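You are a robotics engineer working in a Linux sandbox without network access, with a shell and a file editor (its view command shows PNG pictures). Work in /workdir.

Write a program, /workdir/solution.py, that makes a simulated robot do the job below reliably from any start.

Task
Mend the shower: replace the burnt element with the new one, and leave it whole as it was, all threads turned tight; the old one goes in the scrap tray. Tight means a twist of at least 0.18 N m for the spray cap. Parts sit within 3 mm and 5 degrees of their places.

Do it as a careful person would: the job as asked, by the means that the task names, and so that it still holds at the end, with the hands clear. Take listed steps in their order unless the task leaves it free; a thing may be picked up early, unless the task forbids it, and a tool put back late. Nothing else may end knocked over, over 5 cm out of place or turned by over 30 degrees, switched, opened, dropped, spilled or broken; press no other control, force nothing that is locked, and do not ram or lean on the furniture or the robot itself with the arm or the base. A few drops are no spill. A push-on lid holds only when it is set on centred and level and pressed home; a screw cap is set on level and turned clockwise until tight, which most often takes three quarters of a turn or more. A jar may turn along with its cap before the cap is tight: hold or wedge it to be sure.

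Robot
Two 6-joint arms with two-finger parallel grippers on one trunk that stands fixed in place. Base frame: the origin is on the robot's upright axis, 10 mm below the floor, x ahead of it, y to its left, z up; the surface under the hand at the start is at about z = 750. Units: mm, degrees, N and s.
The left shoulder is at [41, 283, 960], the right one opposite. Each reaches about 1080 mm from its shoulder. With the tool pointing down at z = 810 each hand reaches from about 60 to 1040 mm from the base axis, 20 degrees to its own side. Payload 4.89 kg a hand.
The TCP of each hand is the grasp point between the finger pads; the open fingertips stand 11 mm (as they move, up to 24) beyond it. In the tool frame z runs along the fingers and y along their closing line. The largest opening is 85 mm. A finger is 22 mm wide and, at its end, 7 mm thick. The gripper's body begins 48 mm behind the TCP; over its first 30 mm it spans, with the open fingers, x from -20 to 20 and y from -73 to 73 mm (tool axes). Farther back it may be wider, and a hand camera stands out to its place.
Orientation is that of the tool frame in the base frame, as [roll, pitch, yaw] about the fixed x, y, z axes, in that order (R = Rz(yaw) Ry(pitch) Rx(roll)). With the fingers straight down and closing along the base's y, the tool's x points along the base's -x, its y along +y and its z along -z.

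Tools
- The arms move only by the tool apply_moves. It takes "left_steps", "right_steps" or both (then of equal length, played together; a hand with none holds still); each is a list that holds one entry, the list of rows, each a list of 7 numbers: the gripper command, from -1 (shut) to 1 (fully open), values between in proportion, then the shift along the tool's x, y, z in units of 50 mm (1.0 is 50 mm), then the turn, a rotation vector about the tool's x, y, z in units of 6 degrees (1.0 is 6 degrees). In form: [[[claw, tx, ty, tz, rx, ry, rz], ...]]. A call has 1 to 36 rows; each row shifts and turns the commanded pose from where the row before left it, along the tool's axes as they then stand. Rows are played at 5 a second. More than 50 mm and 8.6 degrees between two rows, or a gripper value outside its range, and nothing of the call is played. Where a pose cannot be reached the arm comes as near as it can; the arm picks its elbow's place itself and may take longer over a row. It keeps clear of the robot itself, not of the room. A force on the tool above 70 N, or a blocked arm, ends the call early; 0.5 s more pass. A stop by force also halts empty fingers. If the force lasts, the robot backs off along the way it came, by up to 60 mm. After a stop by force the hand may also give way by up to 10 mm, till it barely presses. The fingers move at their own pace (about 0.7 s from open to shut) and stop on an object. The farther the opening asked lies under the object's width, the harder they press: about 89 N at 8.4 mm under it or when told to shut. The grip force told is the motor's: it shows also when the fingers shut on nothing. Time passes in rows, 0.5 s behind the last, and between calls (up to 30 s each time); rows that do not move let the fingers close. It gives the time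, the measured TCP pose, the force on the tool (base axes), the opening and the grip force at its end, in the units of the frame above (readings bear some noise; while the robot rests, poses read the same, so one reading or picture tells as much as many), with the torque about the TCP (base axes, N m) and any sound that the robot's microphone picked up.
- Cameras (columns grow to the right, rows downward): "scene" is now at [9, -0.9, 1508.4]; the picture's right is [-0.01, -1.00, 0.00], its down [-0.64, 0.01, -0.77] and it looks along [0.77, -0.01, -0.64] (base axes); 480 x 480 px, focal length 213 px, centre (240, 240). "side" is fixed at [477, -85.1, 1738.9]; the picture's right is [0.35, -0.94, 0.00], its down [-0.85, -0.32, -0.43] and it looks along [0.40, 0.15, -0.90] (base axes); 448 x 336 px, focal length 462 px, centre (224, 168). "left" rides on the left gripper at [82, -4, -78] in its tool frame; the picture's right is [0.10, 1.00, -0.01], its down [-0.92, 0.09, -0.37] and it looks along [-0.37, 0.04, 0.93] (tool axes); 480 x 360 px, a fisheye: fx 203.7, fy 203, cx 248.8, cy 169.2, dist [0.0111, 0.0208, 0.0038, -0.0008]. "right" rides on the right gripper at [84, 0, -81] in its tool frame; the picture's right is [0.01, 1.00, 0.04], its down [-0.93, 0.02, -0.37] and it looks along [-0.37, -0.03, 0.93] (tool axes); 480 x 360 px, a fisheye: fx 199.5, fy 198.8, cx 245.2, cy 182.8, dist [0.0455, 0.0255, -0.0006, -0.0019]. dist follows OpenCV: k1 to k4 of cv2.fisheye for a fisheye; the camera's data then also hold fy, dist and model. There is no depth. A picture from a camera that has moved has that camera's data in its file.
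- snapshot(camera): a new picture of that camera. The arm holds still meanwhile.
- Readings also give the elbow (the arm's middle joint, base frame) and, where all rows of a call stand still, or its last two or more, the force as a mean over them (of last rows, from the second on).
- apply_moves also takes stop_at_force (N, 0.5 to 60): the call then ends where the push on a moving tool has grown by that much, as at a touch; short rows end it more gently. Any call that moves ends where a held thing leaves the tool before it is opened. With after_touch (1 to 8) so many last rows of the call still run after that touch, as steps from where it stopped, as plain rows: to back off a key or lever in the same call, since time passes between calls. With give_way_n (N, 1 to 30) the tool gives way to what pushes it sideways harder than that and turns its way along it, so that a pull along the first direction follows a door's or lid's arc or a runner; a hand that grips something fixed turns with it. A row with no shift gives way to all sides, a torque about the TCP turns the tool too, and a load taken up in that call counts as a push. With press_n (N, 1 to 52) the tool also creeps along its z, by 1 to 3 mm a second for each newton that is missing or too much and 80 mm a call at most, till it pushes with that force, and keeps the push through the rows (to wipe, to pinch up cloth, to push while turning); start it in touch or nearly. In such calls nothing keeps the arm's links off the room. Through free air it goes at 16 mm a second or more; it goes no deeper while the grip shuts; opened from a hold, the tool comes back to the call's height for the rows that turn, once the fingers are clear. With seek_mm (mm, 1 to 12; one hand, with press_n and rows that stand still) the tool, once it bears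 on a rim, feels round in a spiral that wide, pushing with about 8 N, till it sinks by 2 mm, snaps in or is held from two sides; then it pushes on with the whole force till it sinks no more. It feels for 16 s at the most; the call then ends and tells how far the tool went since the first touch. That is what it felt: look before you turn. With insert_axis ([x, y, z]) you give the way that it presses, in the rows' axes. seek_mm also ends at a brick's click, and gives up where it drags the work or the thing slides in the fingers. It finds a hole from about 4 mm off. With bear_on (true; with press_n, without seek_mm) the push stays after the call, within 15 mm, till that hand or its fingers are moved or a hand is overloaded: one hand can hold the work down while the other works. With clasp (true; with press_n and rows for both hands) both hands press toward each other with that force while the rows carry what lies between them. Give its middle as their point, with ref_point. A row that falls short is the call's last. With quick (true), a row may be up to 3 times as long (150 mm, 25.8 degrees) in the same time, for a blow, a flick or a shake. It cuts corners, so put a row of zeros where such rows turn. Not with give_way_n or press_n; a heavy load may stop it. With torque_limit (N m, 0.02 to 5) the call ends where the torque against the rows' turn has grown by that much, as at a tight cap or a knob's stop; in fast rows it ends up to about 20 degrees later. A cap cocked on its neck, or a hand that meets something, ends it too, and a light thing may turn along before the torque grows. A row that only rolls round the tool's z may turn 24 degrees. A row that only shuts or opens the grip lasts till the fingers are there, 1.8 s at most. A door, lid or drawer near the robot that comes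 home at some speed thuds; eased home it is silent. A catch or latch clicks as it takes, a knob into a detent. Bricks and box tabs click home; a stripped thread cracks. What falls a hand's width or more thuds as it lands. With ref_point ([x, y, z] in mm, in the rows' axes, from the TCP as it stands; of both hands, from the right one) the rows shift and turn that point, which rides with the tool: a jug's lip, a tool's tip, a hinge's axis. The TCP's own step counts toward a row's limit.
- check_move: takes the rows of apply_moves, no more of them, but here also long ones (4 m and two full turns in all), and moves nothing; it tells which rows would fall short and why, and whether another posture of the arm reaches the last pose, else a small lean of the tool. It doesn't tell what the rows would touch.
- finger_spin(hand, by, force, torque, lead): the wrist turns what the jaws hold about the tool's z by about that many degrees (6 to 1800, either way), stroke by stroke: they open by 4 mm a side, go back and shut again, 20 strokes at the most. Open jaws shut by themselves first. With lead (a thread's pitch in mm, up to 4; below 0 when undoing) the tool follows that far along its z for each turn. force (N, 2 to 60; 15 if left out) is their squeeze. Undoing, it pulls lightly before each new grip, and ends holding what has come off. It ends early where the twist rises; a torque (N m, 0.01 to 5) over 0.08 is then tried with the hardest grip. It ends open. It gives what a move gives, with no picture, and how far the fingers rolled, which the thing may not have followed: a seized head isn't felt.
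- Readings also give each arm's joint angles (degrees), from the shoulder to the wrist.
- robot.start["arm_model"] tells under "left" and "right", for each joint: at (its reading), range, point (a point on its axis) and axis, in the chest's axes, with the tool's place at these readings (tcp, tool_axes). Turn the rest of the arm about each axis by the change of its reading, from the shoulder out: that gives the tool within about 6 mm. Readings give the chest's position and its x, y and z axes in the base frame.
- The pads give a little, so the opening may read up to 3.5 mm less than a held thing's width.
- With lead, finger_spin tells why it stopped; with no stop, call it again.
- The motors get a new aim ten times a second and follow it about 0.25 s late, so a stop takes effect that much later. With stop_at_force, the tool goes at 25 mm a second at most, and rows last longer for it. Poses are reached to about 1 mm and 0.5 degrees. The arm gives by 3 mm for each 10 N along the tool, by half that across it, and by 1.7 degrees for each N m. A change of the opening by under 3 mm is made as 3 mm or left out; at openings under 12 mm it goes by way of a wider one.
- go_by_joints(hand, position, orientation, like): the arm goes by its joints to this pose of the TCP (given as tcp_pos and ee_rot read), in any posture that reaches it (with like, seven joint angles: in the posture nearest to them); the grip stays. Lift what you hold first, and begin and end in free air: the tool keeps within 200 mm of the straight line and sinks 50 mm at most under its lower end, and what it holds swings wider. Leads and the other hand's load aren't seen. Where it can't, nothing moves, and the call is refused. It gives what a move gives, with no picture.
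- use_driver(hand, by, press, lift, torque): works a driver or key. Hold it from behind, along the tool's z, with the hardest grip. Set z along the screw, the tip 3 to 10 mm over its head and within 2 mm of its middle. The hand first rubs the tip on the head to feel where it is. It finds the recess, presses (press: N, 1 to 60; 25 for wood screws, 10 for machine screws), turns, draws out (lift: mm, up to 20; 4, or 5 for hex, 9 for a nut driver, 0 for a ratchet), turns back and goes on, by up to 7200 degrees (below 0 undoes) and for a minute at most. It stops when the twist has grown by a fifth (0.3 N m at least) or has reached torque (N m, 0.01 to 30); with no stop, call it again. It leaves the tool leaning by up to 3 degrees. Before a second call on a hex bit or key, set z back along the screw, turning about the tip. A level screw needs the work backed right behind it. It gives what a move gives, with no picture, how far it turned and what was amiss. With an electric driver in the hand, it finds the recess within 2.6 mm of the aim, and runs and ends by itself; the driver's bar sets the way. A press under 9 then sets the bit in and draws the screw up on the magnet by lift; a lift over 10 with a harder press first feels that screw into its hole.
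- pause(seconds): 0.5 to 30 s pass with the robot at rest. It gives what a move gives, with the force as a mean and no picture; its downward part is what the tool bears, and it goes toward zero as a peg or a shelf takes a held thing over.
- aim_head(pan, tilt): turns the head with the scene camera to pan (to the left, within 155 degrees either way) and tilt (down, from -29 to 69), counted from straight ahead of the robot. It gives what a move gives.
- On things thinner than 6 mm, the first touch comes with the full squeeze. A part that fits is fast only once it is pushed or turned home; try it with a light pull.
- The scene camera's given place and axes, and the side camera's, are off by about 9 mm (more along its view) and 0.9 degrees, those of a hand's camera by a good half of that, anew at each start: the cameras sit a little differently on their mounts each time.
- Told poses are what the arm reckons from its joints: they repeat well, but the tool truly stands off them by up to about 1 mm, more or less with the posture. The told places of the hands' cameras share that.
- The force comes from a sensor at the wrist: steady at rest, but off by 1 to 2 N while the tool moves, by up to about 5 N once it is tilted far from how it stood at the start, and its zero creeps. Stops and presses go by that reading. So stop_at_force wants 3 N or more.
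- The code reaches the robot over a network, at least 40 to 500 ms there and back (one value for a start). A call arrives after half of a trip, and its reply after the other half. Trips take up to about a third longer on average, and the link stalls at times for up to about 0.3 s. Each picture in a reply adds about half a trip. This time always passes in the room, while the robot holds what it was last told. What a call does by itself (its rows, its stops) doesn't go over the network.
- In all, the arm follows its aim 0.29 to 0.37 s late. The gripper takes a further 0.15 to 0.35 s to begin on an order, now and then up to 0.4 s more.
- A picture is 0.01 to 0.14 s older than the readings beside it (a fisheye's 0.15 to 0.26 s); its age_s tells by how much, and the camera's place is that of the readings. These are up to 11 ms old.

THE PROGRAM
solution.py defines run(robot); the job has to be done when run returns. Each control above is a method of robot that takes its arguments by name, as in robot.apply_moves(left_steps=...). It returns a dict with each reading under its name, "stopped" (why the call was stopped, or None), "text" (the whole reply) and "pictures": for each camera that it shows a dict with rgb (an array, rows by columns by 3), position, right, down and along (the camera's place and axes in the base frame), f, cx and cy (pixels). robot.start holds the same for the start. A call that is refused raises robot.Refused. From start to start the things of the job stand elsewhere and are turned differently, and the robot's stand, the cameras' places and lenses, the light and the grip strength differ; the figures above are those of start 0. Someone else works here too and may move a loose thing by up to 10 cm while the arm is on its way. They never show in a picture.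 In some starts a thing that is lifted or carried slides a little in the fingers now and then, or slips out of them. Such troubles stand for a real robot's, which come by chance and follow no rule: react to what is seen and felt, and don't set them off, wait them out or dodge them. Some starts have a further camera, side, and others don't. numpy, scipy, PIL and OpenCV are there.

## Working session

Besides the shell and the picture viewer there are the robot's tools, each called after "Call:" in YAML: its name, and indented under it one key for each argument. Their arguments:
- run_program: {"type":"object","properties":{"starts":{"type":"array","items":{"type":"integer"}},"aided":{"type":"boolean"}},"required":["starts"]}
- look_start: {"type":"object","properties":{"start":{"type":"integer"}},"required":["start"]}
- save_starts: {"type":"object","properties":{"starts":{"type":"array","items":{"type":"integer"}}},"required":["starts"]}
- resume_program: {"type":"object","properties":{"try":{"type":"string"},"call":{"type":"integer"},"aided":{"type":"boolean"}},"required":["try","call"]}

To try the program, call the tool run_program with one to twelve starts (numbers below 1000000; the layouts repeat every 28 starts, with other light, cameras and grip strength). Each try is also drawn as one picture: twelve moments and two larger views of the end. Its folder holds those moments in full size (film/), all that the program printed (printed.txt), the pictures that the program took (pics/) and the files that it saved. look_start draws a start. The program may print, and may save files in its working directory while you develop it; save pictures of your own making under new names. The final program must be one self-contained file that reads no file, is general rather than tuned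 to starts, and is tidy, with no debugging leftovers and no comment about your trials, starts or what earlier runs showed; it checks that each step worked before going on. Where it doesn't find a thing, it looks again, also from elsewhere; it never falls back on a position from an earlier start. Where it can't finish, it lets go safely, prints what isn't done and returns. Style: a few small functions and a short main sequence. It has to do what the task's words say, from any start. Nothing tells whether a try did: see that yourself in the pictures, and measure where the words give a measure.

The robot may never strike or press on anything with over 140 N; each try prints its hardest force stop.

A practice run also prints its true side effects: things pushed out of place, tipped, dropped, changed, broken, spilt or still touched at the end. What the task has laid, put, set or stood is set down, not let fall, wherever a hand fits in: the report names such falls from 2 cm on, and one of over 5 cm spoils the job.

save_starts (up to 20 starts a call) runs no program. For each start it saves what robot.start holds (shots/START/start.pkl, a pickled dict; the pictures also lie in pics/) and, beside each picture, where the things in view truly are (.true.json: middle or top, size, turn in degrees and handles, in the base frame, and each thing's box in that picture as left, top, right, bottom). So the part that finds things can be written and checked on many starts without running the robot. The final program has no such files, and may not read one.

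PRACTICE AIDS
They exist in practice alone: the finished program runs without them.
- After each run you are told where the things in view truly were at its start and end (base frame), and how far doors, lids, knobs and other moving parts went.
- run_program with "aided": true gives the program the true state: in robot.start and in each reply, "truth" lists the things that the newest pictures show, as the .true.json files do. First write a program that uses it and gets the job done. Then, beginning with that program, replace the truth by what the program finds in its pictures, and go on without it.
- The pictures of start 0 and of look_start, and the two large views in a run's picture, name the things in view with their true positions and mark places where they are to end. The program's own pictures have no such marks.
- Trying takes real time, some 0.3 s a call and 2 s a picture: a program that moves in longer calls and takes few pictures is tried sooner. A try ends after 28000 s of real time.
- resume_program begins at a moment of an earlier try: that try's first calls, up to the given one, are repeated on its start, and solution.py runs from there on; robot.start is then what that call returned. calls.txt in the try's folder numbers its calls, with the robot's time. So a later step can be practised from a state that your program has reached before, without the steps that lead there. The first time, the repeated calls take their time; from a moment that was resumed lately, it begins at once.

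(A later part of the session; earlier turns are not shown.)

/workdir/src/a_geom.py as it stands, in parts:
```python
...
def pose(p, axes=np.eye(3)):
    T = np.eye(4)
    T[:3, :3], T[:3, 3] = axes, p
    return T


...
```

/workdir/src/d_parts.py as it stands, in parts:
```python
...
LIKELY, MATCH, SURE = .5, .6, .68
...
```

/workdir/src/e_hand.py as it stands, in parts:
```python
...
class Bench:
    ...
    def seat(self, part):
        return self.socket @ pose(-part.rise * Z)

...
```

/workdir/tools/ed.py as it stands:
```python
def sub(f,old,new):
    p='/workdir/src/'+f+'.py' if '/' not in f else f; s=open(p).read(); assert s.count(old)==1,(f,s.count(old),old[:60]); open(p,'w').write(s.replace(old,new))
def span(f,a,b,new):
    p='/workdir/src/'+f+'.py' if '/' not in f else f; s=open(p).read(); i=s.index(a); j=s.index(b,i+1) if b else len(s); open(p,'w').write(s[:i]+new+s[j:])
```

```bash
cd /workdir && cat src/f_handling.py
```

```text
# ---------------------------------------------------------------- finding and handling the parts

SURVEY = [(640, 130, 1120, 25, 0, 0), (810, 150, 1100, 0, -8, 0), (880, 300, 1100, -90, 15, 0),
          (900, 480, 1110, -140, 20, 0), (780, 480, 1110, 0, 35, 90), (600, 330, 1130, 0, 40, -90)]


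def survey(bench):
    """Pictures of the whole table from both hands, taken high above it and each time from other places."""
    views, shift = [], np.array(next(bench.standpoints))
    for (*place, yaw, lean, toward), hand in itertools.product(SURVEY, bench.hands):
        hand.move(leant(down((place + shift) * [1, hand.side, 1], hand.side * yaw), lean, hand.side * toward))
        views.append(hand.look())
    return views


def look_around(bench, place, sides=(1, 0, -1)):
    """Pictures of the shower from some sides, with the working hand at a place over it."""
    hand, views = bench.worker, []
    bench.other(hand).rest()
    hand.opening = OPEN
    for side in sides:
        hand.travel(down(place, np.mean(bench.yaws) + side * min(np.ptp(bench.yaws) / 2, 90)))
        views.append(hand.look())
    return views


def height_in_shower(bench, part):
    """Looks how far a part stands over its seat in the shower; None if it is not there."""
    seat = bench.seat(part)
    views = look_around(bench, origin(seat) + 45 * Z, (1, -1))
    match, seen = max((part.fit(views, pose(rise * Z) @ seat, AXIAL) for rise in (0, 10)), key=lambda f: f[0])
    if match > LIKELY:
        part.pose = seen
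        return seen[2, 3] - seat[2, 3]


def look_for(bench, part, place):
    """Looks for a part about a place on the table, and again from right above what may be it."""
    for _ in range(3):
        hand, place = bench.nearer(place), at_height(place, bench.table)
        bench.other(hand).rest()
        view = hand.look_at(place + part.radius * Z)
        match, found = part.find([view], place, 150, bench.relief.open_ground)
        was, place = place, origin(found @ part.to_middle)
        if match < LIKELY or norm((place - was)[:2]) < 35:
            break
    if match < SURE:
        return False
    part.pose = found
    if part.fell:
        views = [view, hand.look_at(place - 80 * level(hand.outward(place)))]
        part.pose = part.fit(views, found, (2, 2, 5, 0, 0, 0) if part.stands else (5, 3, 3, 8, 0, 0))[1]
    part.upturned = part.stands and not part.shows_top(view)
    return True


def locate(bench, part):
    """Finds a part, looking first where it was and then ever farther off."""
    if bench.in_shower(part) and height_in_shower(bench, part) is not None:
        return
    places = bench.relief.cells[::17, ::17][bench.relief.inland[::17, ::17] > 20]
    for place in sorted([part.middle, *places], key=lambda p: norm(p - part.middle)):
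        with contextlib.suppress(NoRoom):
            if look_for(bench, part, place):
                return
    raise Trouble(f'the {part.name} was not found')


def grip_on(hand, part, slant=1.):
    """The best pose in which to take a part, or None.

    A standing part is taken from above, a lying one across its waist, or by its ends if it is hemmed in.
    The slant limits how far the hand may hang over the top of a lying part."""
    if part.stands:
        place, yaws = origin(part.pose) - part.depth * Z, range(-170, 180, 10)
        return hand.easiest([(abs(abs(yaw) - 90 * part.hemmed_in) / 60, down(place, yaw)) for yaw in yaws], 60)
    options, waist = [], origin(part.pose @ pose(part.waist * Z))
    line = np.cross(Z, axis(part.pose)) if part.hemmed_in else axis(part.pose)
    for way, lean, toward in itertools.product((1, -1), range(0, 40, 4), range(0, 360, 30)):
        z = axis(leant(down(waist), lean, toward))
        T = frame(waist, way * line, z)
        if z @ axis(part.pose) < slant and abs(T[2, 1]) < (.1 if part.hemmed_in else .35):
            cost = lean / 5 + 10 * abs(T[2, 1]) + T[0, 0] / 2 + (way < 0)
            options.append((cost, T @ pose(-max(27 - part.radius + abs(T[2, :2]) @ [9, 18], 10) * Z)))
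    return hand.easiest(options, 50)


def pick(hand, part, grip):
    """Takes a part off the table, after a last look at it from just above."""
    hand.bench.other(hand).rest()
    hand.opening = min(part.span(grip) + (36 if part.stands else part.radius), OPEN)
    hand.travel(grip @ pose(-55 * Z))
    for _ in range(2):
        match, seen = part.fit([hand.look()], part.pose, STANDING if part.stands else LYING)
        if match < MATCH or norm(origin(seen - part.pose)) > 12:
            raise Trouble(f'the {part.name} is no longer where it was')
        grip, part.pose = (pose(origin(seen - part.pose)) if part.stands else seen @ inv(part.pose)) @ grip, seen
        hand.move(grip @ pose(-35 * Z))
    hand.take(part, grip)
    hand.draw_back()


def inspect(hand):
    """Looks how the new element or the cap sits in the fingers, and corrects its hold."""
    part, bench = hand.load, hand.bench
    if part is bench.new or part is bench.cap and hand.by_top:
        match, seen = part.fit([hand.look()], part.pose, ASKEW if part is bench.new else AXIAL)
        was, now = (placed(inv(hand.pose) @ T, np.outer((0, part.length), Z)) for T in (part.pose, seen))
        if part is bench.new and hand.by_top and norm(now - was, axis=1).max() < 4.5:
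            now = was + (now - was) * Y  # so held, it is seen well only across the line of sight
        if match > MATCH:
            hand.hold = frame(now[0], hand.hold[:3, 0], now[1] - now[0])


def bring(hand, target, height):
    """Carries the load to a height over a pose; gives the tool's pose that would put it there."""
    hand.travel(pose(height * Z) @ target @ inv(hand.hold))
    inspect(hand)
    hand.move(pose(height * Z) @ target @ inv(hand.hold))
    return target @ inv(hand.hold)


def free_spots(bench, wish):
    """(cost, place) for places on the table that are well clear of all things, cheaper near a wish."""
    relief = bench.relief
    gap = 10 * ndimage.distance_transform_edt((relief.height == 0) & (blur(relief.plainness, 1.5) > .4))
    for part in bench.loose_parts():
        gap = np.minimum(gap, norm((relief.cells - part.middle)[..., :2], axis=-1) - part.radius)
    cost = norm((relief.cells - wish)[..., :2], axis=-1) / 80 - np.minimum(gap, 130) / 15 - np.minimum(relief.inland, 150) / 25
    fit = ((gap > 50) & (relief.inland > 70))[::3, ::3]
    return sorted(zip(cost[::3, ::3][fit], relief.cells[::3, ::3][fit]), key=lambda spot: spot[0])


def attitudes(hand):
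    """(cost, pose) for the ways in which a hand can put its load down at the origin."""
    part = hand.load
    if not hand.by_top:
        flip = turn(180 * Z * (hand.hold[2, 0] > 0))
        return [(abs(way - 180) / 90, part.lying(part.radius * Z, way) @ flip) for way in range(0, 360, 30)]
    if isinstance(part, Element):
        return [((55 - lean) / 5, leant(down(22 * level(way) + 2 * Z, way + roll), lean, way) @ pose(-part.length * Z))
                for lean in (55, 45, 35) for way in range(0, 360, 20) for roll in (180, 150, -150)]
    return [(abs(yaw) / 60, down(part.length * Z, yaw)) for yaw in (0, -45, 45, -90, 90)]


def resting_pose(hand, spots):
    """The best pose in which a hand can leave its load at one of some (cost, place), or None."""
    ways = [(cost, T @ inv(hand.hold)) for cost, T in attitudes(hand)]
    goal = hand.easiest([(cost + more, pose(place) @ T) for cost, place in spots[:80] for more, T in ways], 60)
    return None if goal is None else goal @ hand.hold


def set_down(hand, spots):
    """Lowers the load at the best of some places until it bears, lets go and draws back."""
    part, target = hand.load, resting_pose(hand, spots)
    if target is None:
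        raise NoRoom(f'there is no room to set the {part.name} down')
    if not hand.lower(bring(hand, target, 40), 12) or norm(origin(part.pose - target)) > 15:
        hand.move(pose(40 * Z) @ hand.pose)
        raise Trouble(f'the {part.name} did not come to rest where it should')
    hand.let_go(part)


def park(hand):
    """Leaves the load on a free place on the hand's own side."""
    set_down(hand, free_spots(hand.bench, np.array([660, hand.bench.socket[1, 3] + 220 * hand.side, 0])))


def pass_over_table(hand):
    """Leaves the load where the other hand can take it with ease."""
    far_shoulder = shoulder(-hand.side)
    spots = free_spots(hand.bench, np.array([600, 0, 0]))
    set_down(hand, [(cost, place) for cost, place in spots if norm((place - far_shoulder)[:2]) < 850])


def facing(hand, place, lean, roll=0.):
    """A tool pose that leans toward the other hand; at a roll of 90 the camera is underneath."""
    return leant(down(place), lean, -90 * hand.side) @ turn(roll * hand.side * Z)


def meeting_place(bench):
    """Where over the table the hands can meet: low, away from the edge, and with room for both arms."""
    def cost(place):
        room = min(hand.room(np.array([facing(hand, place, lean, roll) @ pose(-back * Z) for lean in (45, 66)
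                                       for roll in (-90, 0, 90) for back in (20, 100)]), False).min()
                   for hand in bench.hands)
        room = min(room, bench.relief.distance(place[None])[0] - 50)
        near_edge = max(220 - bench.relief.at(bench.relief.inland, place[None])[0], 0)
        return place[2] + 20 * max(25 - room, 0) + near_edge ** 2 / 150

    return min((np.array([x, y, bench.table + z]) for x in range(440, 720, 50) for y in (0, -60, 60)
                for z in range(90, 380, 35)), key=cost)


def hand_over(giver, taker):
    """Passes the load between a hand that has it across its waist and one that has it by its top.

    If the end that is offered turns out to be the foot, the giver keeps it and notes that."""
    part, place = giver.load, meeting_place(giver.bench)
    by_top, across = (giver, taker) if giver.by_top else (taker, giver)
    target = facing(by_top, place, 45) @ pose(-part.waist * Z)
    grips = {by_top: target @ pose(min(part.depth, 0) * Z),
             across: facing(across, place, 45, -90 if axis(giver.hold)[0] < -.7 else 90) @ pose(-14 * Z)}
    target = frame(origin(target), np.cross(grips[giver][:3, 1], axis(target)), axis(target))
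    taker.rest()
    bring(giver, target, 0)
    taker.opening = min(2 * part.radius + 18, OPEN)
    taker.travel(grips[taker] @ pose(-70 * Z))
    part.upturned = False
    if taker is by_top and not part.shows_top(taker.look()):
        giver.hold = giver.hold @ pose(part.length * Z) @ turn(180 * Y)
        return
    taker.take(part, grips[taker])
    giver.release(part)
    giver.draw_back(80)


def show_foot(hand, place, lean, roll, steps):
    """Shows the load's foot to the other hand's camera; gives the picture and the pose seen in it."""
    other, part = hand.bench.other(hand), hand.load
    hand.move(facing(hand, place, lean, roll) @ pose(-57 * Z))
    other.move(facing(other, place, lean, 90) @ pose(-35 * Z))
    view = other.look()
    match, seen = part.fit([view], part.pose, steps)
    if match < MATCH:
        other.draw_back()
        raise Trouble(f'the {part.name} was not seen in the fingers')
    return view, seen


def measure_element(hand):
    """Corrects the hold of the element by views from opposite sides; gives the roll of its pins."""
    part, other, place = hand.load, hand.bench.other(hand), meeting_place(hand.bench)
    other.opening = OPEN
    for each in (hand, other):
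        each.travel(facing(each, place, 55, 90) @ pose(-80 * Z))
    both = 0
    for roll in (90, -90):
        seen = show_foot(hand, place, 55, roll, ASKEW)[1]
        both = both + inv(hand.pose) @ seen
    hand.hold = frame(origin(both) / 2, X, axis(both))
    hand.hold = inv(hand.pose) @ part.fit([hand.look()], hand.pose @ hand.hold, AXIAL)[1]
    pins = part.pin_roll(*show_foot(hand, place, 66, -90, STANDING))
    other.draw_back()
    other.rest()
    if pins is None:
        raise Trouble(f'the pins of the {part.name} were not seen')
    return pins
```

```bash
cd /workdir && cat src/g_job.py; cat tools/debug_tail.py; cat tools/build.sh
```

```text
# ---------------------------------------------------------------- work at the shower

PITCH = 2.5
TIGHT = .45


def free_yaws(hand, top):
    """The widest range of yaw, up to 240 degrees, through which a hand on the cap has room to turn."""
    yaws = np.arange(-200, 201, 10)
    room = np.min([hand.room(np.array([down(top + h * Z, yaw) for yaw in yaws]), False) for h in (-20, 40)], axis=0)
    spans = [(a, b) for a in range(len(yaws)) for b in range(a + 6, min(a + 25, len(yaws)))]
    a, b = max(spans, key=lambda s: s[1] - s[0] + min(room[s[0]:s[1] + 1].min(), 12) - abs(sum(s) - 40) / 20)
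    return yaws[a], yaws[b]


def check_seated(bench, part):
    height = height_in_shower(bench, part)
    if height is None or not -4.5 < height < 3:
        raise Trouble(f'the {part.name} is not in its seat')


def reach_in(bench, part, yaw):
    """Takes hold of a part that stands in the shower."""
    hand = bench.worker
    part.pose = down(at_height(origin(bench.socket), part.pose[2, 3]), yaw)
    hand.opening = min(part.width + 28, OPEN)
    hand.travel(part.pose @ pose(-38 * Z))
    hand.take(part, part.pose @ pose(part.depth * Z))


def lift_out(hand, force):
    """Pulls the load up and clear of the shower."""
    part = hand.load
    if hand.feel(pose((hand.bench.seat(part)[2, 3] + part.rise - part.pose[2, 3]) * Z) @ hand.pose, force, 3):
        hand.let_go(part)
        raise Trouble(f'the {part.name} is stuck')


def holds_fast(hand):
    """Tries the load with a light pull."""
    return hand.feel(pose(7 * Z) @ hand.pose, 5, 1)


def twist(hand, by, **options):
    """Turns the hand about the shower's axis, following the thread; tells whether it was stopped."""
    centre, angles = origin(hand.bench.socket), np.linspace(0, by, int(abs(by) / 7.5) + 2)[1:]
    return hand.play([pose(centre + PITCH * a / 360 * Z) @ turn(a * Z) @ pose(-centre) @ hand.pose for a in angles],
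                     **options)


def regrip(hand, yaw):
    part = hand.load
    top = down(at_height(origin(hand.bench.socket), part.pose[2, 3]), yaw)
    hand.release(part)
    hand.move(top @ pose(part.depth * Z))
    part.pose = top
    hand.grasp(part)


def unscrew(bench):
    """Turns the cap until it comes free, with the hardest grip if that takes long."""
    hand, (first, last) = bench.worker, bench.yaws
    reach_in(bench, bench.cap, first)
    for turned in range(0, 2400, last - first):
        if turned > 1000:
            hand.jaws(0)
        twist(hand, last - first)
        if not holds_fast(hand):
            break
        regrip(hand, first)


def take_out(bench, part):
    """Takes a part out of the shower: the cap is unscrewed, the cup lifted and an element pulled."""
    hand = bench.worker
    if part is bench.cap:
        unscrew(bench)
    else:
        reach_in(bench, part, np.mean(bench.yaws))
    if isinstance(part, Element):
        hand.jaws(0)
        lift_out(hand, 60)
        hand.jaws(part.width - SQUEEZE)
    else:
        lift_out(hand, 20)


def take_up(bench, part, first):
    """Takes a part from where it was last seen, with the first hand if that gets a good grip, else with either."""
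    if bench.in_shower(part):
        return take_out(bench, part)
    for hand, slant in (first, .1), (bench.other(first), 1), (first, 1):
        grip = grip_on(hand, part, slant)
        if grip is not None:
            return pick(hand, part, grip)
    raise NoRoom(f'there is no room to take the {part.name}')


def fetch(bench, part):
    """Gets a part into the working hand, held by its top."""
    worker, helper = bench.worker, bench.other(bench.worker)
    for _ in range(10):
        hand = bench.holder(part)
        if hand is None:
            locate(bench, part)
            take_up(bench, part, worker if part.stands else helper)
        elif part.upturned or hand is helper and hand.offers_top:
            hand_over(hand, bench.other(hand))
        elif hand is worker and hand.by_top:
            return
        else:
            pass_over_table(hand)
    raise Trouble(f'the {part.name} could not be taken by its top')


def roomiest(hand, targets):
    """Of some poses of the load in the shower, the one that leaves the hand the most room."""
    poses = np.array(targets) @ inv(hand.hold)
    room = np.min([hand.room(pose(h * Z) @ poses, False) for h in (0, 50)], axis=0)
    turns = [norm(turn_between(down(Z, np.mean(hand.bench.yaws)), T)) for T in poses]
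    return targets[np.argmax(np.minimum(room, 15) - np.array(turns) / 60)]


# ---------------------------------------------------------------- the steps of the job

def survey_table(bench):
    """find the shower and the tray"""
    views = survey(bench)
    for k, hand in enumerate(bench.hands):
        hand.white[:] = np.median([on_table(view, view.rgb) for view in views[k::2]], axis=0)
    views += [View(bench.robot.start['pictures'][hand.name], hand.mount, hand.white) for hand in bench.hands]
    points = calibrate(views, bench.mounts)
    bench.views, bench.table = views, table_height(views)
    bench.relief = relief = Relief(views, points, bench.table)
    centre = np.array([800, 0, bench.table])
    is_board, board, along = spot_oblong(views, centre + 12 * Z, 700, 31, off_board, relief.within)
    is_tray, tray, tray_along = spot_oblong(views, centre + 25 * Z, 700, 3, off_tray, relief.within)
    if is_board < .25 or is_tray < .4:
        raise Trouble('the shower or the tray was not seen')
    bench.socket = down(at_height(board + 36 * along, bench.table + 72))
    bench.tray = frame(at_height(tray, bench.table + 4), tray_along, Z)
    relief.settle(tray, tray_along, (110, 88), 35)
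    relief.settle(board + 22 * along, along, (160, 92), 25)
    relief.settle(board - 40 * along, along, (80, 30), 70)
    relief.settle(board + 36 * along, along, (52, 52), 85)
    bench.worker = bench.nearer(origin(bench.socket))


def measure_shower(bench):
    """measure the shower"""
    hand, top = bench.worker, pose(Cap.rise * Z) @ bench.socket
    bench.other(hand).rest()
    match, top, size = spot_holes(hand.look_at(origin(top)), top, 50, np.arange(.88, 1.13, .04))
    if match < MATCH:
        survey_table(bench)
        raise Trouble('the spray cap was not seen')
    bench.yaws = free_yaws(hand, origin(top))
    views = look_around(bench, origin(top) + 40 * Z)
    tops = [origin(spot_holes(view, top, 20, size + np.array([-.03, 0, .03]))[1]) for view in views]
    calibrate(bench.views + views, bench.mounts)
    bench.table = table_height(bench.views, bench.table)
    _, top, size = spot_holes(views[1], down(nearest_to_rays(views, tops)), 6, np.arange(.86, 1.15, .02))
    top, size = fit_holes(views, top, size, [.5, .5, .8, 0, 0, 2, .01])
    bench.parts = bench.cap, bench.cup, bench.burnt, bench.new = [kind(size) for kind in (Cap, Cup, BurntElement, Element)]
    bench.socket = down(origin(top) - bench.cap.rise * Z)
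    for part in bench.parts:
        part.pose = bench.seat(part)
    bench.new.pose = bench.new.find(bench.views, np.array([750, 0, bench.table]), 680, bench.relief.within)[1]
    bench.relief.settle(bench.new.middle, level(heading(axis(bench.new.pose))), (60, 42), 25)


def put_aside(bench, part):
    """Takes a part off the shower, stands it on the table and sees that it is there."""
    if not bench.holder(part):
        locate(bench, part)
        if not bench.in_shower(part):
            return
        take_out(bench, part)
    park(bench.worker)
    felt = part.pose[2, 3] - part.length
    if part is bench.cap and abs(felt - bench.table) < 2.5:
        bench.table = felt
    locate(bench, part)


def remove_cap(bench):
    """unscrew the spray cap"""
    put_aside(bench, bench.cap)


def remove_cup(bench):
    """lift the heating cup off"""
    put_aside(bench, bench.cup)


def look_at_tray(bench, hand):
    """Sees where the tray stands now; gives the picture."""
    for _ in range(3):
        was = origin(bench.tray) + 21 * Z
        view = hand.look_at(was + 30 * Z)
        match, now, along = spot_oblong([view], was, 260, 3, off_tray, bench.relief.within)
        bench.tray = frame(now - 21 * Z, along, Z)
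        if match > .4 and norm(now - was) < 20:
            bench.relief.settle(now, along, (80, 58), 35)
            return view
    raise Trouble('the scrap tray was not seen')


def scrap_burnt(bench):
    """pull the burnt element out and lay it in the scrap tray"""
    burnt = bench.burnt
    for _ in range(3):
        if not bench.holder(burnt):
            locate(bench, burnt)
            if bench.in_tray(burnt):
                return
            take_up(bench, burnt, bench.nearer(origin(bench.tray)))
        hand = bench.holder(burnt)
        if hand is bench.nearer(origin(bench.tray)) or resting_pose(hand, [(0, origin(bench.tray))]) is not None:
            break
        pass_over_table(hand)
    look_at_tray(bench, hand)
    set_down(hand, [(0, origin(bench.tray))])
    match, seen = burnt.find([look_at_tray(bench, hand)], origin(bench.tray), 150, bench.relief.open_ground)
    if match > SURE:
        burnt.pose = seen
    if not bench.in_tray(burnt):
        raise Trouble('the burnt element is not in the tray')


def measure_socket(bench):
    """find the socket's holes"""
    match, socket = fit_socket(look_around(bench, origin(bench.socket) + 60 * Z), bench.socket, bench.new.size)
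    if match < MATCH:
        raise Trouble('the socket was not seen')
    bench.socket = socket


def fit_element(bench):
    """plug the new element in"""
    hand, new = bench.worker, bench.new
    fetch(bench, new)
    pins = measure_element(hand)
    target = roomiest(hand, [bench.seat(new) @ turn((roll - pins) * Z) for roll in (0, 180)])
    bring(hand, target, 38)
    hand.jaws(0)
    goal = bring(hand, target, 38)
    hand.lower(pose(8 * Z) @ goal, 11)
    if hand.pose[2, 3] > goal[2, 3] + 4:
        hand.play(rest=10, press_n=10, seek_mm=4)
    if hand.pose[2, 3] < goal[2, 3] + 4:
        for push in (30, 52):
            hand.play(rest=10, press_n=push)
            if 'snap' in hand.heard:
                break
        hand.play(rest=5, press_n=1)
    if not holds_fast(hand):
        lift_out(hand, 30)
        hand.jaws(new.width - SQUEEZE)
        raise Trouble('the new element did not go home')
    hand.let_go(new)
    check_seated(bench, new)


def fit_cup(bench):
    """put the heating cup back"""
    hand, cup = bench.worker, bench.cup
    fetch(bench, cup)
    goal = bring(hand, down(origin(bench.seat(cup)), np.mean(bench.yaws)), cup.length + 10)
    hand.lower(pose(12 * Z) @ goal, 18)
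    if hand.pose[2, 3] > goal[2, 3] + 4:
        hand.play(rest=10, press_n=8, seek_mm=4)
    if hand.pose[2, 3] > goal[2, 3] + 8:
        lift_out(hand, 20)
        park(hand)
        raise Trouble('the heating cup did not go down into its seat')
    hand.let_go(cup)
    check_seated(bench, cup)


def fit_cap(bench):
    """screw the spray cap on"""
    hand, cap, (first, last) = bench.worker, bench.cap, bench.yaws
    fetch(bench, cap)
    goal = bring(hand, down(origin(bench.seat(cap)), last), cap.length + 10)
    hand.lower(pose(12 * Z) @ goal, 12)
    for _ in range(0, 1500, last - first):
        if twist(hand, first - last, press_n=5, torque_limit=.3):
            break
        regrip(hand, last)
    hand.let_go(cap)
    check_seated(bench, cap)


def tighten_cap(bench):
    """turn the spray cap tight"""
    hand = bench.worker
    reach_in(bench, bench.cap, np.mean(bench.yaws))
    slack = hand.torque[2]
    for nudge in range(40):
        if nudge == 20:
            hand.jaws(0)
        twist(hand, -.8)
        tight = hand.torque[2] - slack > TIGHT
        if tight:
            break
    hand.let_go(bench.cap)
    if not tight:
        raise Trouble('the spray cap did not get tight')


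def stand_clear(bench):
    """take the hands away"""
    for hand in bench.hands:
        if hand.load:
            park(hand)
        if hand.pose[2, 3] < ROUGH_TABLE + TALLEST:
            hand.rest()


STEPS = (survey_table, measure_shower, remove_cap, remove_cup, scrap_burnt, measure_socket,
         fit_element, fit_cup, fit_cap, tighten_cap)


def attempt(step, bench, tries=6):
    """Does a step, beginning it anew after a trouble; tells whether it got done.

    Arms and things are reckoned somewhat larger than they are; where room lacks, some of that margin is given up."""
    bench.leeway = 5
    for _ in range(tries):
        try:
            step(bench)
            return True
        except (Trouble, bench.robot.Refused) as trouble:
            print(f'Trying to {step.__doc__}: {trouble}.')
            bench.leeway += 6 * isinstance(trouble, NoRoom)
    return False


def run(robot):
    bench = Bench(robot)
    left_over = list(itertools.dropwhile(lambda step: attempt(step, bench), STEPS))
    attempt(stand_clear, bench)
    print('Not done: ' + ', '.join(step.__doc__ for step in left_over) if left_over else 'The shower is mended.')


# ======== development wrapper (not part of the final program)
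import pickle, traceback, sys, time
np.set_printoptions(suppress=True, precision=1, linewidth=200)
_LOG = []
def _log(*a): _LOG.append(' '.join(str(x) for x in a))
def _T(T): return 'None' if T is None else '%s ax%s' % (np.round(origin(T), 1), np.round(np.degrees(np.arcsin(np.clip(axis(T), -1, 1))), 1))
def _where():
    f = sys._getframe(2); o = []
    while f:
        n = f.f_code.co_name
        if f.f_globals is globals() and n[0] not in '_<' and n not in ('play', 'run', 'follow', 'look', 'attempt'): o.append(n)
        f = f.f_back
    return '/'.join(o[::-1])
class _Rec:
    def __init__(s, robot): s.r = robot; s.start = robot.start; s.Refused = robot.Refused; s.calls = []; s.last = {}
    def __getattr__(s, name):
        def _call(**k):
            try: r = getattr(s.r, name)(**k)
            except s.Refused as e:
                s.calls.append((name, k, str(e))); _log('REFUSED', e); raise
            s.calls.append((name, k, r)); n = len(s.calls)
            if name == 'snapshot':
                t = r.get('truth') or []
                t = t.get('things', []) if isinstance(t, dict) else t
                _log(n, _where(), 'SNAP', k['camera'], '; '.join('%s %s y%s t%s' % (x['name'][:9], [int(c) for c in x['centre']], int(x['yaw']), x['tilt']) for x in t if any(w in x['name'] for w in ('element', 'cap', 'cup'))))
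            else:
                h = 'left' if 'left_steps' in k or k.get('hand') == 'left' else 'right'
                extra = [l for l in r['text'].split('\n') if not l.startswith(('left_', 'right_', 'chest', 'head ', 'time_s', 'left joints', 'right joints', 'hardest', 'stops so', 'stopped in'))]
                _log(n, 't%.0f' % r['time_s'], _where(), h[0].upper(), len(k.get(h + '_steps', [[]])[0]), {a: b for a, b in k.items() if 'steps' not in a} or '', np.array(r[h + '_tcp_pos']), np.array(r[h + '_ee_rot']),
                     'F', np.array(r[h + '_contact_force']), 'Tz', r[h + '_torque'][2], 'w', r[h + '_gripper_width'], 'g', r[h + '_grasp_force'], ('STOP ' + r['stopped'][11:150]) if r['stopped'] else '', extra or '')
            if name != 'snapshot': s.watch(n, r)
            return r
        return _call
    def watch(s, n, r):
        t = r.get('truth') or []
        for x in (t.get('things', []) if isinstance(t, dict) else t):
            if 'centre' not in x: continue
            c = np.array(x['centre'], float); now = ('base', c, x['tilt'])
            for h in ('left', 'right'):
                T = pose(r[h + '_tcp_pos'], Rotation.from_euler('xyz', r[h + '_ee_rot'], degrees=True).as_matrix())
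                ld = _B and _B[0].hands[h == 'right'].load
                if ld and ld.name == x['name']: now = (h, origin(inv(T) @ pose(c)), x['tilt'])
            was = s.last.get(x['name'])
            if was and was[0] == now[0] and norm(was[1] - now[1]) > (3.6 if now[0] != 'base' else 4):
                _log('   !!', 'MOVED' if now[0] == 'base' else 'SLID', x['name'], now[0], was[1], was[2], '->', now[1], now[2], 'at', n, _where())
            s.last[x['name']] = now
_B = []
_binit = Bench.__init__
def _b2(s, r): _binit(s, r); _B[:] = [s]
Bench.__init__ = _b2
def _spy(owner, name, show):
    f = owner[name] if isinstance(owner, dict) else owner.__dict__[name]
    def _g(*a, **k):
        r = f(*a, **k); _log('   >', name, show(r, *a)); return r
    if isinstance(owner, dict): owner[name] = _g
    else: setattr(owner, name, _g)
for _c in (Part, Cap):
    for _n in ('fit', 'find'):
        if _n in _c.__dict__: _spy(_c, _n, lambda r, s, v, T, *a: '%s %.2f mid %s' % (s.name, r[0], _T(r[1] @ s.to_middle)) + (' d %s %s' % (np.round(origin(inv(T @ s.to_middle) @ r[1] @ s.to_middle), 1), np.round(turn_between(T, r[1]), 1)) if np.ndim(T) == 2 else ''))
_spy(globals(), 'inspect', lambda r, h: _T(h.hold))
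_spy(globals(), 'measure_element', lambda r, h: '%s roll %s' % (_T(h.hold), r))
_spy(globals(), 'height_in_shower', lambda r, b, p: '%s %s' % (p.name, r))
_spy(globals(), 'fit_socket', lambda r, v, T, s: '%.3f %s hd %.0f guess %s' % (r[0], _T(r[1]), heading(r[1][:3, 0]), _T(T)))
for _n in ('free_yaws', 'meeting_place', 'table_height'): _spy(globals(), _n, lambda r, *a: r)
_spy(globals(), 'fit_holes', lambda r, v, *a: '%s size %.3f' % (_T(r[0]), r[1]))
_init = Trouble.__init__
def _tinit(s, *a): _init(s, *a); _log('TROUBLE', _where(), *a)
Trouble.__init__ = _tinit
_run = run
def run(robot):
    rec = _Rec(robot); t0 = time.time()
    try: _run(rec)
    except Exception:
        _log(traceback.format_exc()); print(traceback.format_exc()[-400:])
    if not getattr(robot, 'replay', False) is True:
        open('log.txt', 'w').write('\n'.join(_LOG) + '\n')
        pickle.dump((rec.start, rec.calls), open('calls.pkl', 'wb'))
    print('calls', len(rec.calls), 'real %.0f s cpu %.0f s' % (time.time() - t0, time.process_time()))
#!/bin/bash
cd /workdir; cat src/*.py > solution.py; [ "$1" = final ] || cat tools/debug_tail.py >> solution.py
python3 -c "import solution" && python3 -m pyflakes solution.py 2>/dev/null; wc -l solution.py
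```

```bash
cd /workdir && python3 - <<'E'
import sys; sys.path.insert(0,'tools')
from ed import *
sub('src/f_handling.py','''    if match > LIKELY:
        part.pose = seen
        return seen[2, 3] - seat[2, 3]
''','''    if match > LIKELY:
        height = seen[2, 3] - seat[2, 3]
        part.pose = pose(max(height, 0) * Z) @ seat
        return height
''')
E
tools/build.sh
```

```text
1570 solution.py
```

Call:
run_program:
  starts: [0,8,14,21,25,27,6,3]
  aided: true

```text
start 0: the program ran to its end; ended at 891 s after 386 calls; force stops 0; side effects: none; picture: runs/020_start0/film.png
truly, at the start (base frame, mm): new element middle [801.0, -132.0, 762.0], turned -89.0 degrees; spray cap middle [856.0, 72.0, 856.0], turned -61.0 degrees; scrap top [847.0, 329.0, 754.0], turned -89.0 degrees; hand torch middle [651.0, 218.0, 833.0], turned -32.0 degrees
truly, at the end (base frame, mm): new element middle [856.0, 72.0, 844.0], turned -86.0 degrees; spray cap middle [856.0, 72.0, 856.0], turned 43.0 degrees; burnt element middle [849.0, 341.0, 767.0], turned 27.0 degrees; scrap top [847.0, 329.0, 754.0], turned -89.0 degrees; hand torch middle [651.0, 218.0, 833.0], turned -32.0 degrees
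Trying to put the heating cup back: the heating cup slipped out of the fingers.
The shower is mended.
calls 386 real 676 s cpu 29 s

start 8: the program ran to its end; ended at 788 s after 344 calls; force stops 0; side effects: none; picture: runs/020_start8/film.png
truly, at the start (base frame, mm): new element middle [792.0, 132.0, 752.0], turned 0.0 degrees; spray cap middle [871.0, 206.0, 841.0], turned 0.0 degrees; scrap top [793.0, 443.0, 744.0], turned -92.0 degrees; glued pipe middle [635.0, 326.0, 796.0], turned 80.0 degrees; spray bottle middle [793.0, -98.0, 875.0], turned 106.0 degrees; scrap tray middle [793.0, 443.0, 755.0], turned -92.0 degrees
truly, at the end (base frame, mm): new element middle [871.0, 206.0, 829.0], turned -78.0 degrees; spray cap middle [871.0, 206.0, 841.0], turned 49.0 degrees; burnt element middle [789.0, 439.0, 756.0], turned -93.0 degrees; scrap top [796.0, 437.0, 744.0], turned -90.0 degrees; glued pipe middle [635.0, 326.0, 796.0], turned 80.0 degrees
The shower is mended.
calls 344 real 618 s cpu 27 s

start 14: the program ran to its end; ended at 925 s after 348 calls; force stops 0; side effects: none; picture: runs/020_start14/film.png
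truly, at the start (base frame, mm): new element middle [877.0, -139.0, 743.0], turned -171.0 degrees; spray cap middle [906.0, 130.0, 828.0], turned -82.0 degrees; scrap top [869.0, 420.0, 735.0], turned -81.0 degrees; spray bottle middle [624.0, 388.0, 866.0], turned -116.0 degrees; hair cream tub middle [728.0, 56.0, 806.0], turned 158.0 degrees; scrap tray middle [869.0, 420.0, 746.0], turned -81.0 degrees
truly, at the end (base frame, mm): new element middle [906.0, 130.0, 817.0], turned -85.0 degrees; spray cap middle [906.0, 130.0, 828.0], turned 9.0 degrees; burnt element middle [870.0, 419.0, 747.0], turned -158.0 degrees; scrap top [869.0, 420.0, 735.0], turned -81.0 degrees; spray bottle middle [624.0, 388.0, 866.0], turned -116.0 degrees
Trying to put the heating cup back: the heating cup is no longer where it was.
The shower is mended.
calls 348 real 666 s cpu 29 s

start 21: the program ran to its end; ended at 923 s after 405 calls; force stops 0; side effects: none; picture: runs/020_start21/film.png
truly, at the start (base frame, mm): new element middle [882.0, -395.0, 744.0], turned 31.0 degrees; spray cap middle [885.0, -190.0, 831.0], turned -99.0 degrees; scrap top [936.0, 72.0, 736.0], turned -114.0 degrees
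truly, at the end (base frame, mm): heating cup middle [885.0, -190.0, 827.0], turned -104.0 degrees; new element middle [885.0, -190.0, 820.0], turned -99.0 degrees; spray cap middle [885.0, -190.0, 831.0], turned -34.0 degrees; burnt element middle [930.0, 76.0, 748.0], turned 70.0 degrees; scrap top [936.0, 72.0, 736.0], turned -114.0 degrees
Trying to plug the new element in: the new element slipped out of the fingers.
The shower is mended.
calls 405 real 699 s cpu 30 s

start 25: the program ran to its end; ended at 838 s after 380 calls; force stops 0; side effects: none; picture: runs/020_start25/film.png
truly, at the start (base frame, mm): new element middle [764.0, -333.0, 743.0], turned -85.0 degrees; spray cap middle [838.0, -166.0, 839.0], turned -96.0 degrees; scrap top [852.0, 94.0, 734.0], turned -87.0 degrees
truly, at the end (base frame, mm): heating cup middle [838.0, -166.0, 835.0], turned -97.0 degrees; new element middle [838.0, -166.0, 826.0], turned 87.0 degrees; spray cap middle [838.0, -166.0, 839.0], turned 96.0 degrees; burnt element middle [852.0, 87.0, 747.0], turned 93.0 degrees; scrap top [852.0, 94.0, 734.0], turned -87.0 degrees; spray bottle middle [719.0, -561.0, 865.0], turned 159.0 degrees
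Trying to plug the new element in: the fingers did not get around the new element.
The shower is mended.
calls 380 real 631 s cpu 28 s

start 27: the program ran to its end; ended at 950 s after 388 calls; force stops 0; side effects: none; picture: runs/020_start27/film.png
truly, at the start (base frame, mm): new element middle [817.0, -356.0, 742.0], turned 26.0 degrees; spray cap middle [827.0, -102.0, 829.0], turned 147.0 degrees; scrap top [862.0, 185.0, 735.0], turned -76.0 degrees; spray bottle middle [676.0, -4.0, 866.0], turned -146.0 degrees; hair cream tub middle [632.0, -472.0, 806.0], turned -81.0 degrees; dish soap bottle middle [646.0, -198.0, 828.0], turned 32.0 degrees
truly, at the end (base frame, mm): heating cup middle [827.0, -102.0, 824.0], turned -94.0 degrees; new element middle [827.0, -102.0, 816.0], turned 85.0 degrees; spray cap middle [827.0, -102.0, 827.0], turned 44.0 degrees; burnt element middle [855.0, 190.0, 747.0], turned 53.0 degrees; scrap top [862.0, 185.0, 735.0], turned -76.0 degrees; hair cream tub middle [632.0, -472.0, 806.0], turned -81.0 degrees; dish soap bottle middle [646.0, -198.0, 828.0], turned 32.0 degrees
The shower is mended.
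calls 388 real 698 s cpu 27 s

start 6: the program ran to its end; ended at 726 s after 317 calls; force stops 0; side effects: none; picture: runs/020_start6/film.png
truly, at the start (base frame, mm): new element middle [740.0, -205.0, 746.0], turned 129.0 degrees; spray cap middle [849.0, -148.0, 834.0], turned 45.0 degrees; scrap top [902.0, 110.0, 738.0], turned -94.0 degrees; wooden block middle [814.0, -415.0, 743.0], turned -71.0 degrees; hair cream tub middle [684.0, 187.0, 809.0], turned 177.0 degrees
truly, at the end (base frame, mm): heating cup middle [849.0, -148.0, 830.0], turned -104.0 degrees; new element middle [849.0, -148.0, 822.0], turned 75.0 degrees; spray cap middle [849.0, -148.0, 833.0], turned 59.0 degrees; burnt element middle [898.0, 116.0, 750.0], turned 127.0 degrees; scrap top [902.0, 111.0, 738.0], turned -94.0 degrees; hair cream tub middle [684.0, 187.0, 809.0], turned 177.0 degrees; tallow tub middle [805.0, 400.0, 829.0], turned 103.0 degrees
The shower is mended.
calls 317 real 569 s cpu 28 s

start 3: the program ran to its end; ended at 737 s after 343 calls; force stops 0; side effects: none; picture: runs/020_start3/film.png
truly, at the start (base frame, mm): new element middle [780.0, -316.0, 759.0], turned 86.0 degrees; spray cap middle [852.0, 10.0, 851.0], turned -96.0 degrees; scrap top [870.0, 285.0, 751.0], turned -106.0 degrees; hair cream tub middle [647.0, 473.0, 822.0], turned 177.0 degrees
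truly, at the end (base frame, mm): new element middle [852.0, 10.0, 839.0], turned -99.0 degrees; spray cap middle [852.0, 10.0, 851.0], turned 23.0 degrees; burnt element middle [875.0, 290.0, 764.0], turned 139.0 degrees; scrap top [870.0, 285.0, 751.0], turned -106.0 degrees; hair cream tub middle [647.0, 473.0, 822.0], turned 177.0 degrees
The shower is mended.
calls 343 real 580 s cpu 26 s
```

```bash
cd /workdir; cp -r src src_v3; grep -E '!!|TROUBLE' runs/020*/log.txt | cut -c1-260
```

```text
runs/020_start0/log.txt:   !! SLID heating cup left [ 0.5 -0.  15.7] 0 -> [ 10.4 -36.9 161.9] 89 at 244 fit_cup/bring/travel
runs/020_start0/log.txt:TROUBLE fit_cup/bring/travel/read the heating cup slipped out of the fingers
runs/020_start0/log.txt:   !! SLID heating cup left [-0.4  0.7 10. ] 90 -> [-1.1 -0.  19.8] 90 at 271 fit_cup/fetch/pass_over_table/set_down/lower/feel
runs/020_start14/log.txt:   !! MOVED heating cup base [600. 580. 757.] 0 -> [536. 657. 757.] 0 at 246 fit_cup/fetch/take_up/pick/travel
runs/020_start14/log.txt:TROUBLE fit_cup/fetch/take_up/pick the heating cup is no longer where it was
runs/020_start14/log.txt:   !! SLID spray cap left [-0.2  0.6 11.4] 0 -> [-0.1  0.7 17.8] 0 at 301 fit_cap/bring/travel
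runs/020_start21/log.txt:   !! SLID spray cap right [ 0.3  0.2 13.7] 0 -> [-0.5 -0.1 19.6] 0 at 75 remove_cap/put_aside/park/set_down/bring/travel
runs/020_start21/log.txt:   !! SLID new element right [ 1.1  0.2 36.7] 68 -> [-199.6    7.7   44.8] 95 at 233 fit_element/bring/travel
runs/020_start21/log.txt:TROUBLE fit_element/bring/travel/read the new element slipped out of the fingers
runs/020_start25/log.txt:TROUBLE fit_element/fetch/take_up/pick/take the fingers did not get around the new element
runs/020_start8/log.txt:   !! SLID burnt element left [-1.2 -0.1 38.6] 0 -> [ 2.5 -0.1 39.7] 30 at 140 scrap_burnt/set_down/bring/travel
runs/020_start8/log.txt:   !! SLID burnt element left [-0.4  1.3 41.5] 55 -> [ 6.6  1.6 41.3] 73 at 146 scrap_burnt/set_down/lower/feel
runs/020_start8/log.txt:   !! MOVED scrap tray base [793. 442. 754.] 0 -> [801. 440. 755.] 0 at 146 scrap_burnt/set_down/lower/feel
runs/020_start8/log.txt:   !! MOVED scrap tray base [801. 440. 755.] 0 -> [797. 437. 755.] 0 at 147 scrap_burnt/set_down/let_go/release/jaws
runs/020_start8/log.txt:   !! SLID new element left [-1.5 -1.1 36.1] 1 -> [ 0.7 -1.8 19.7] 1 at 232 fit_element
```

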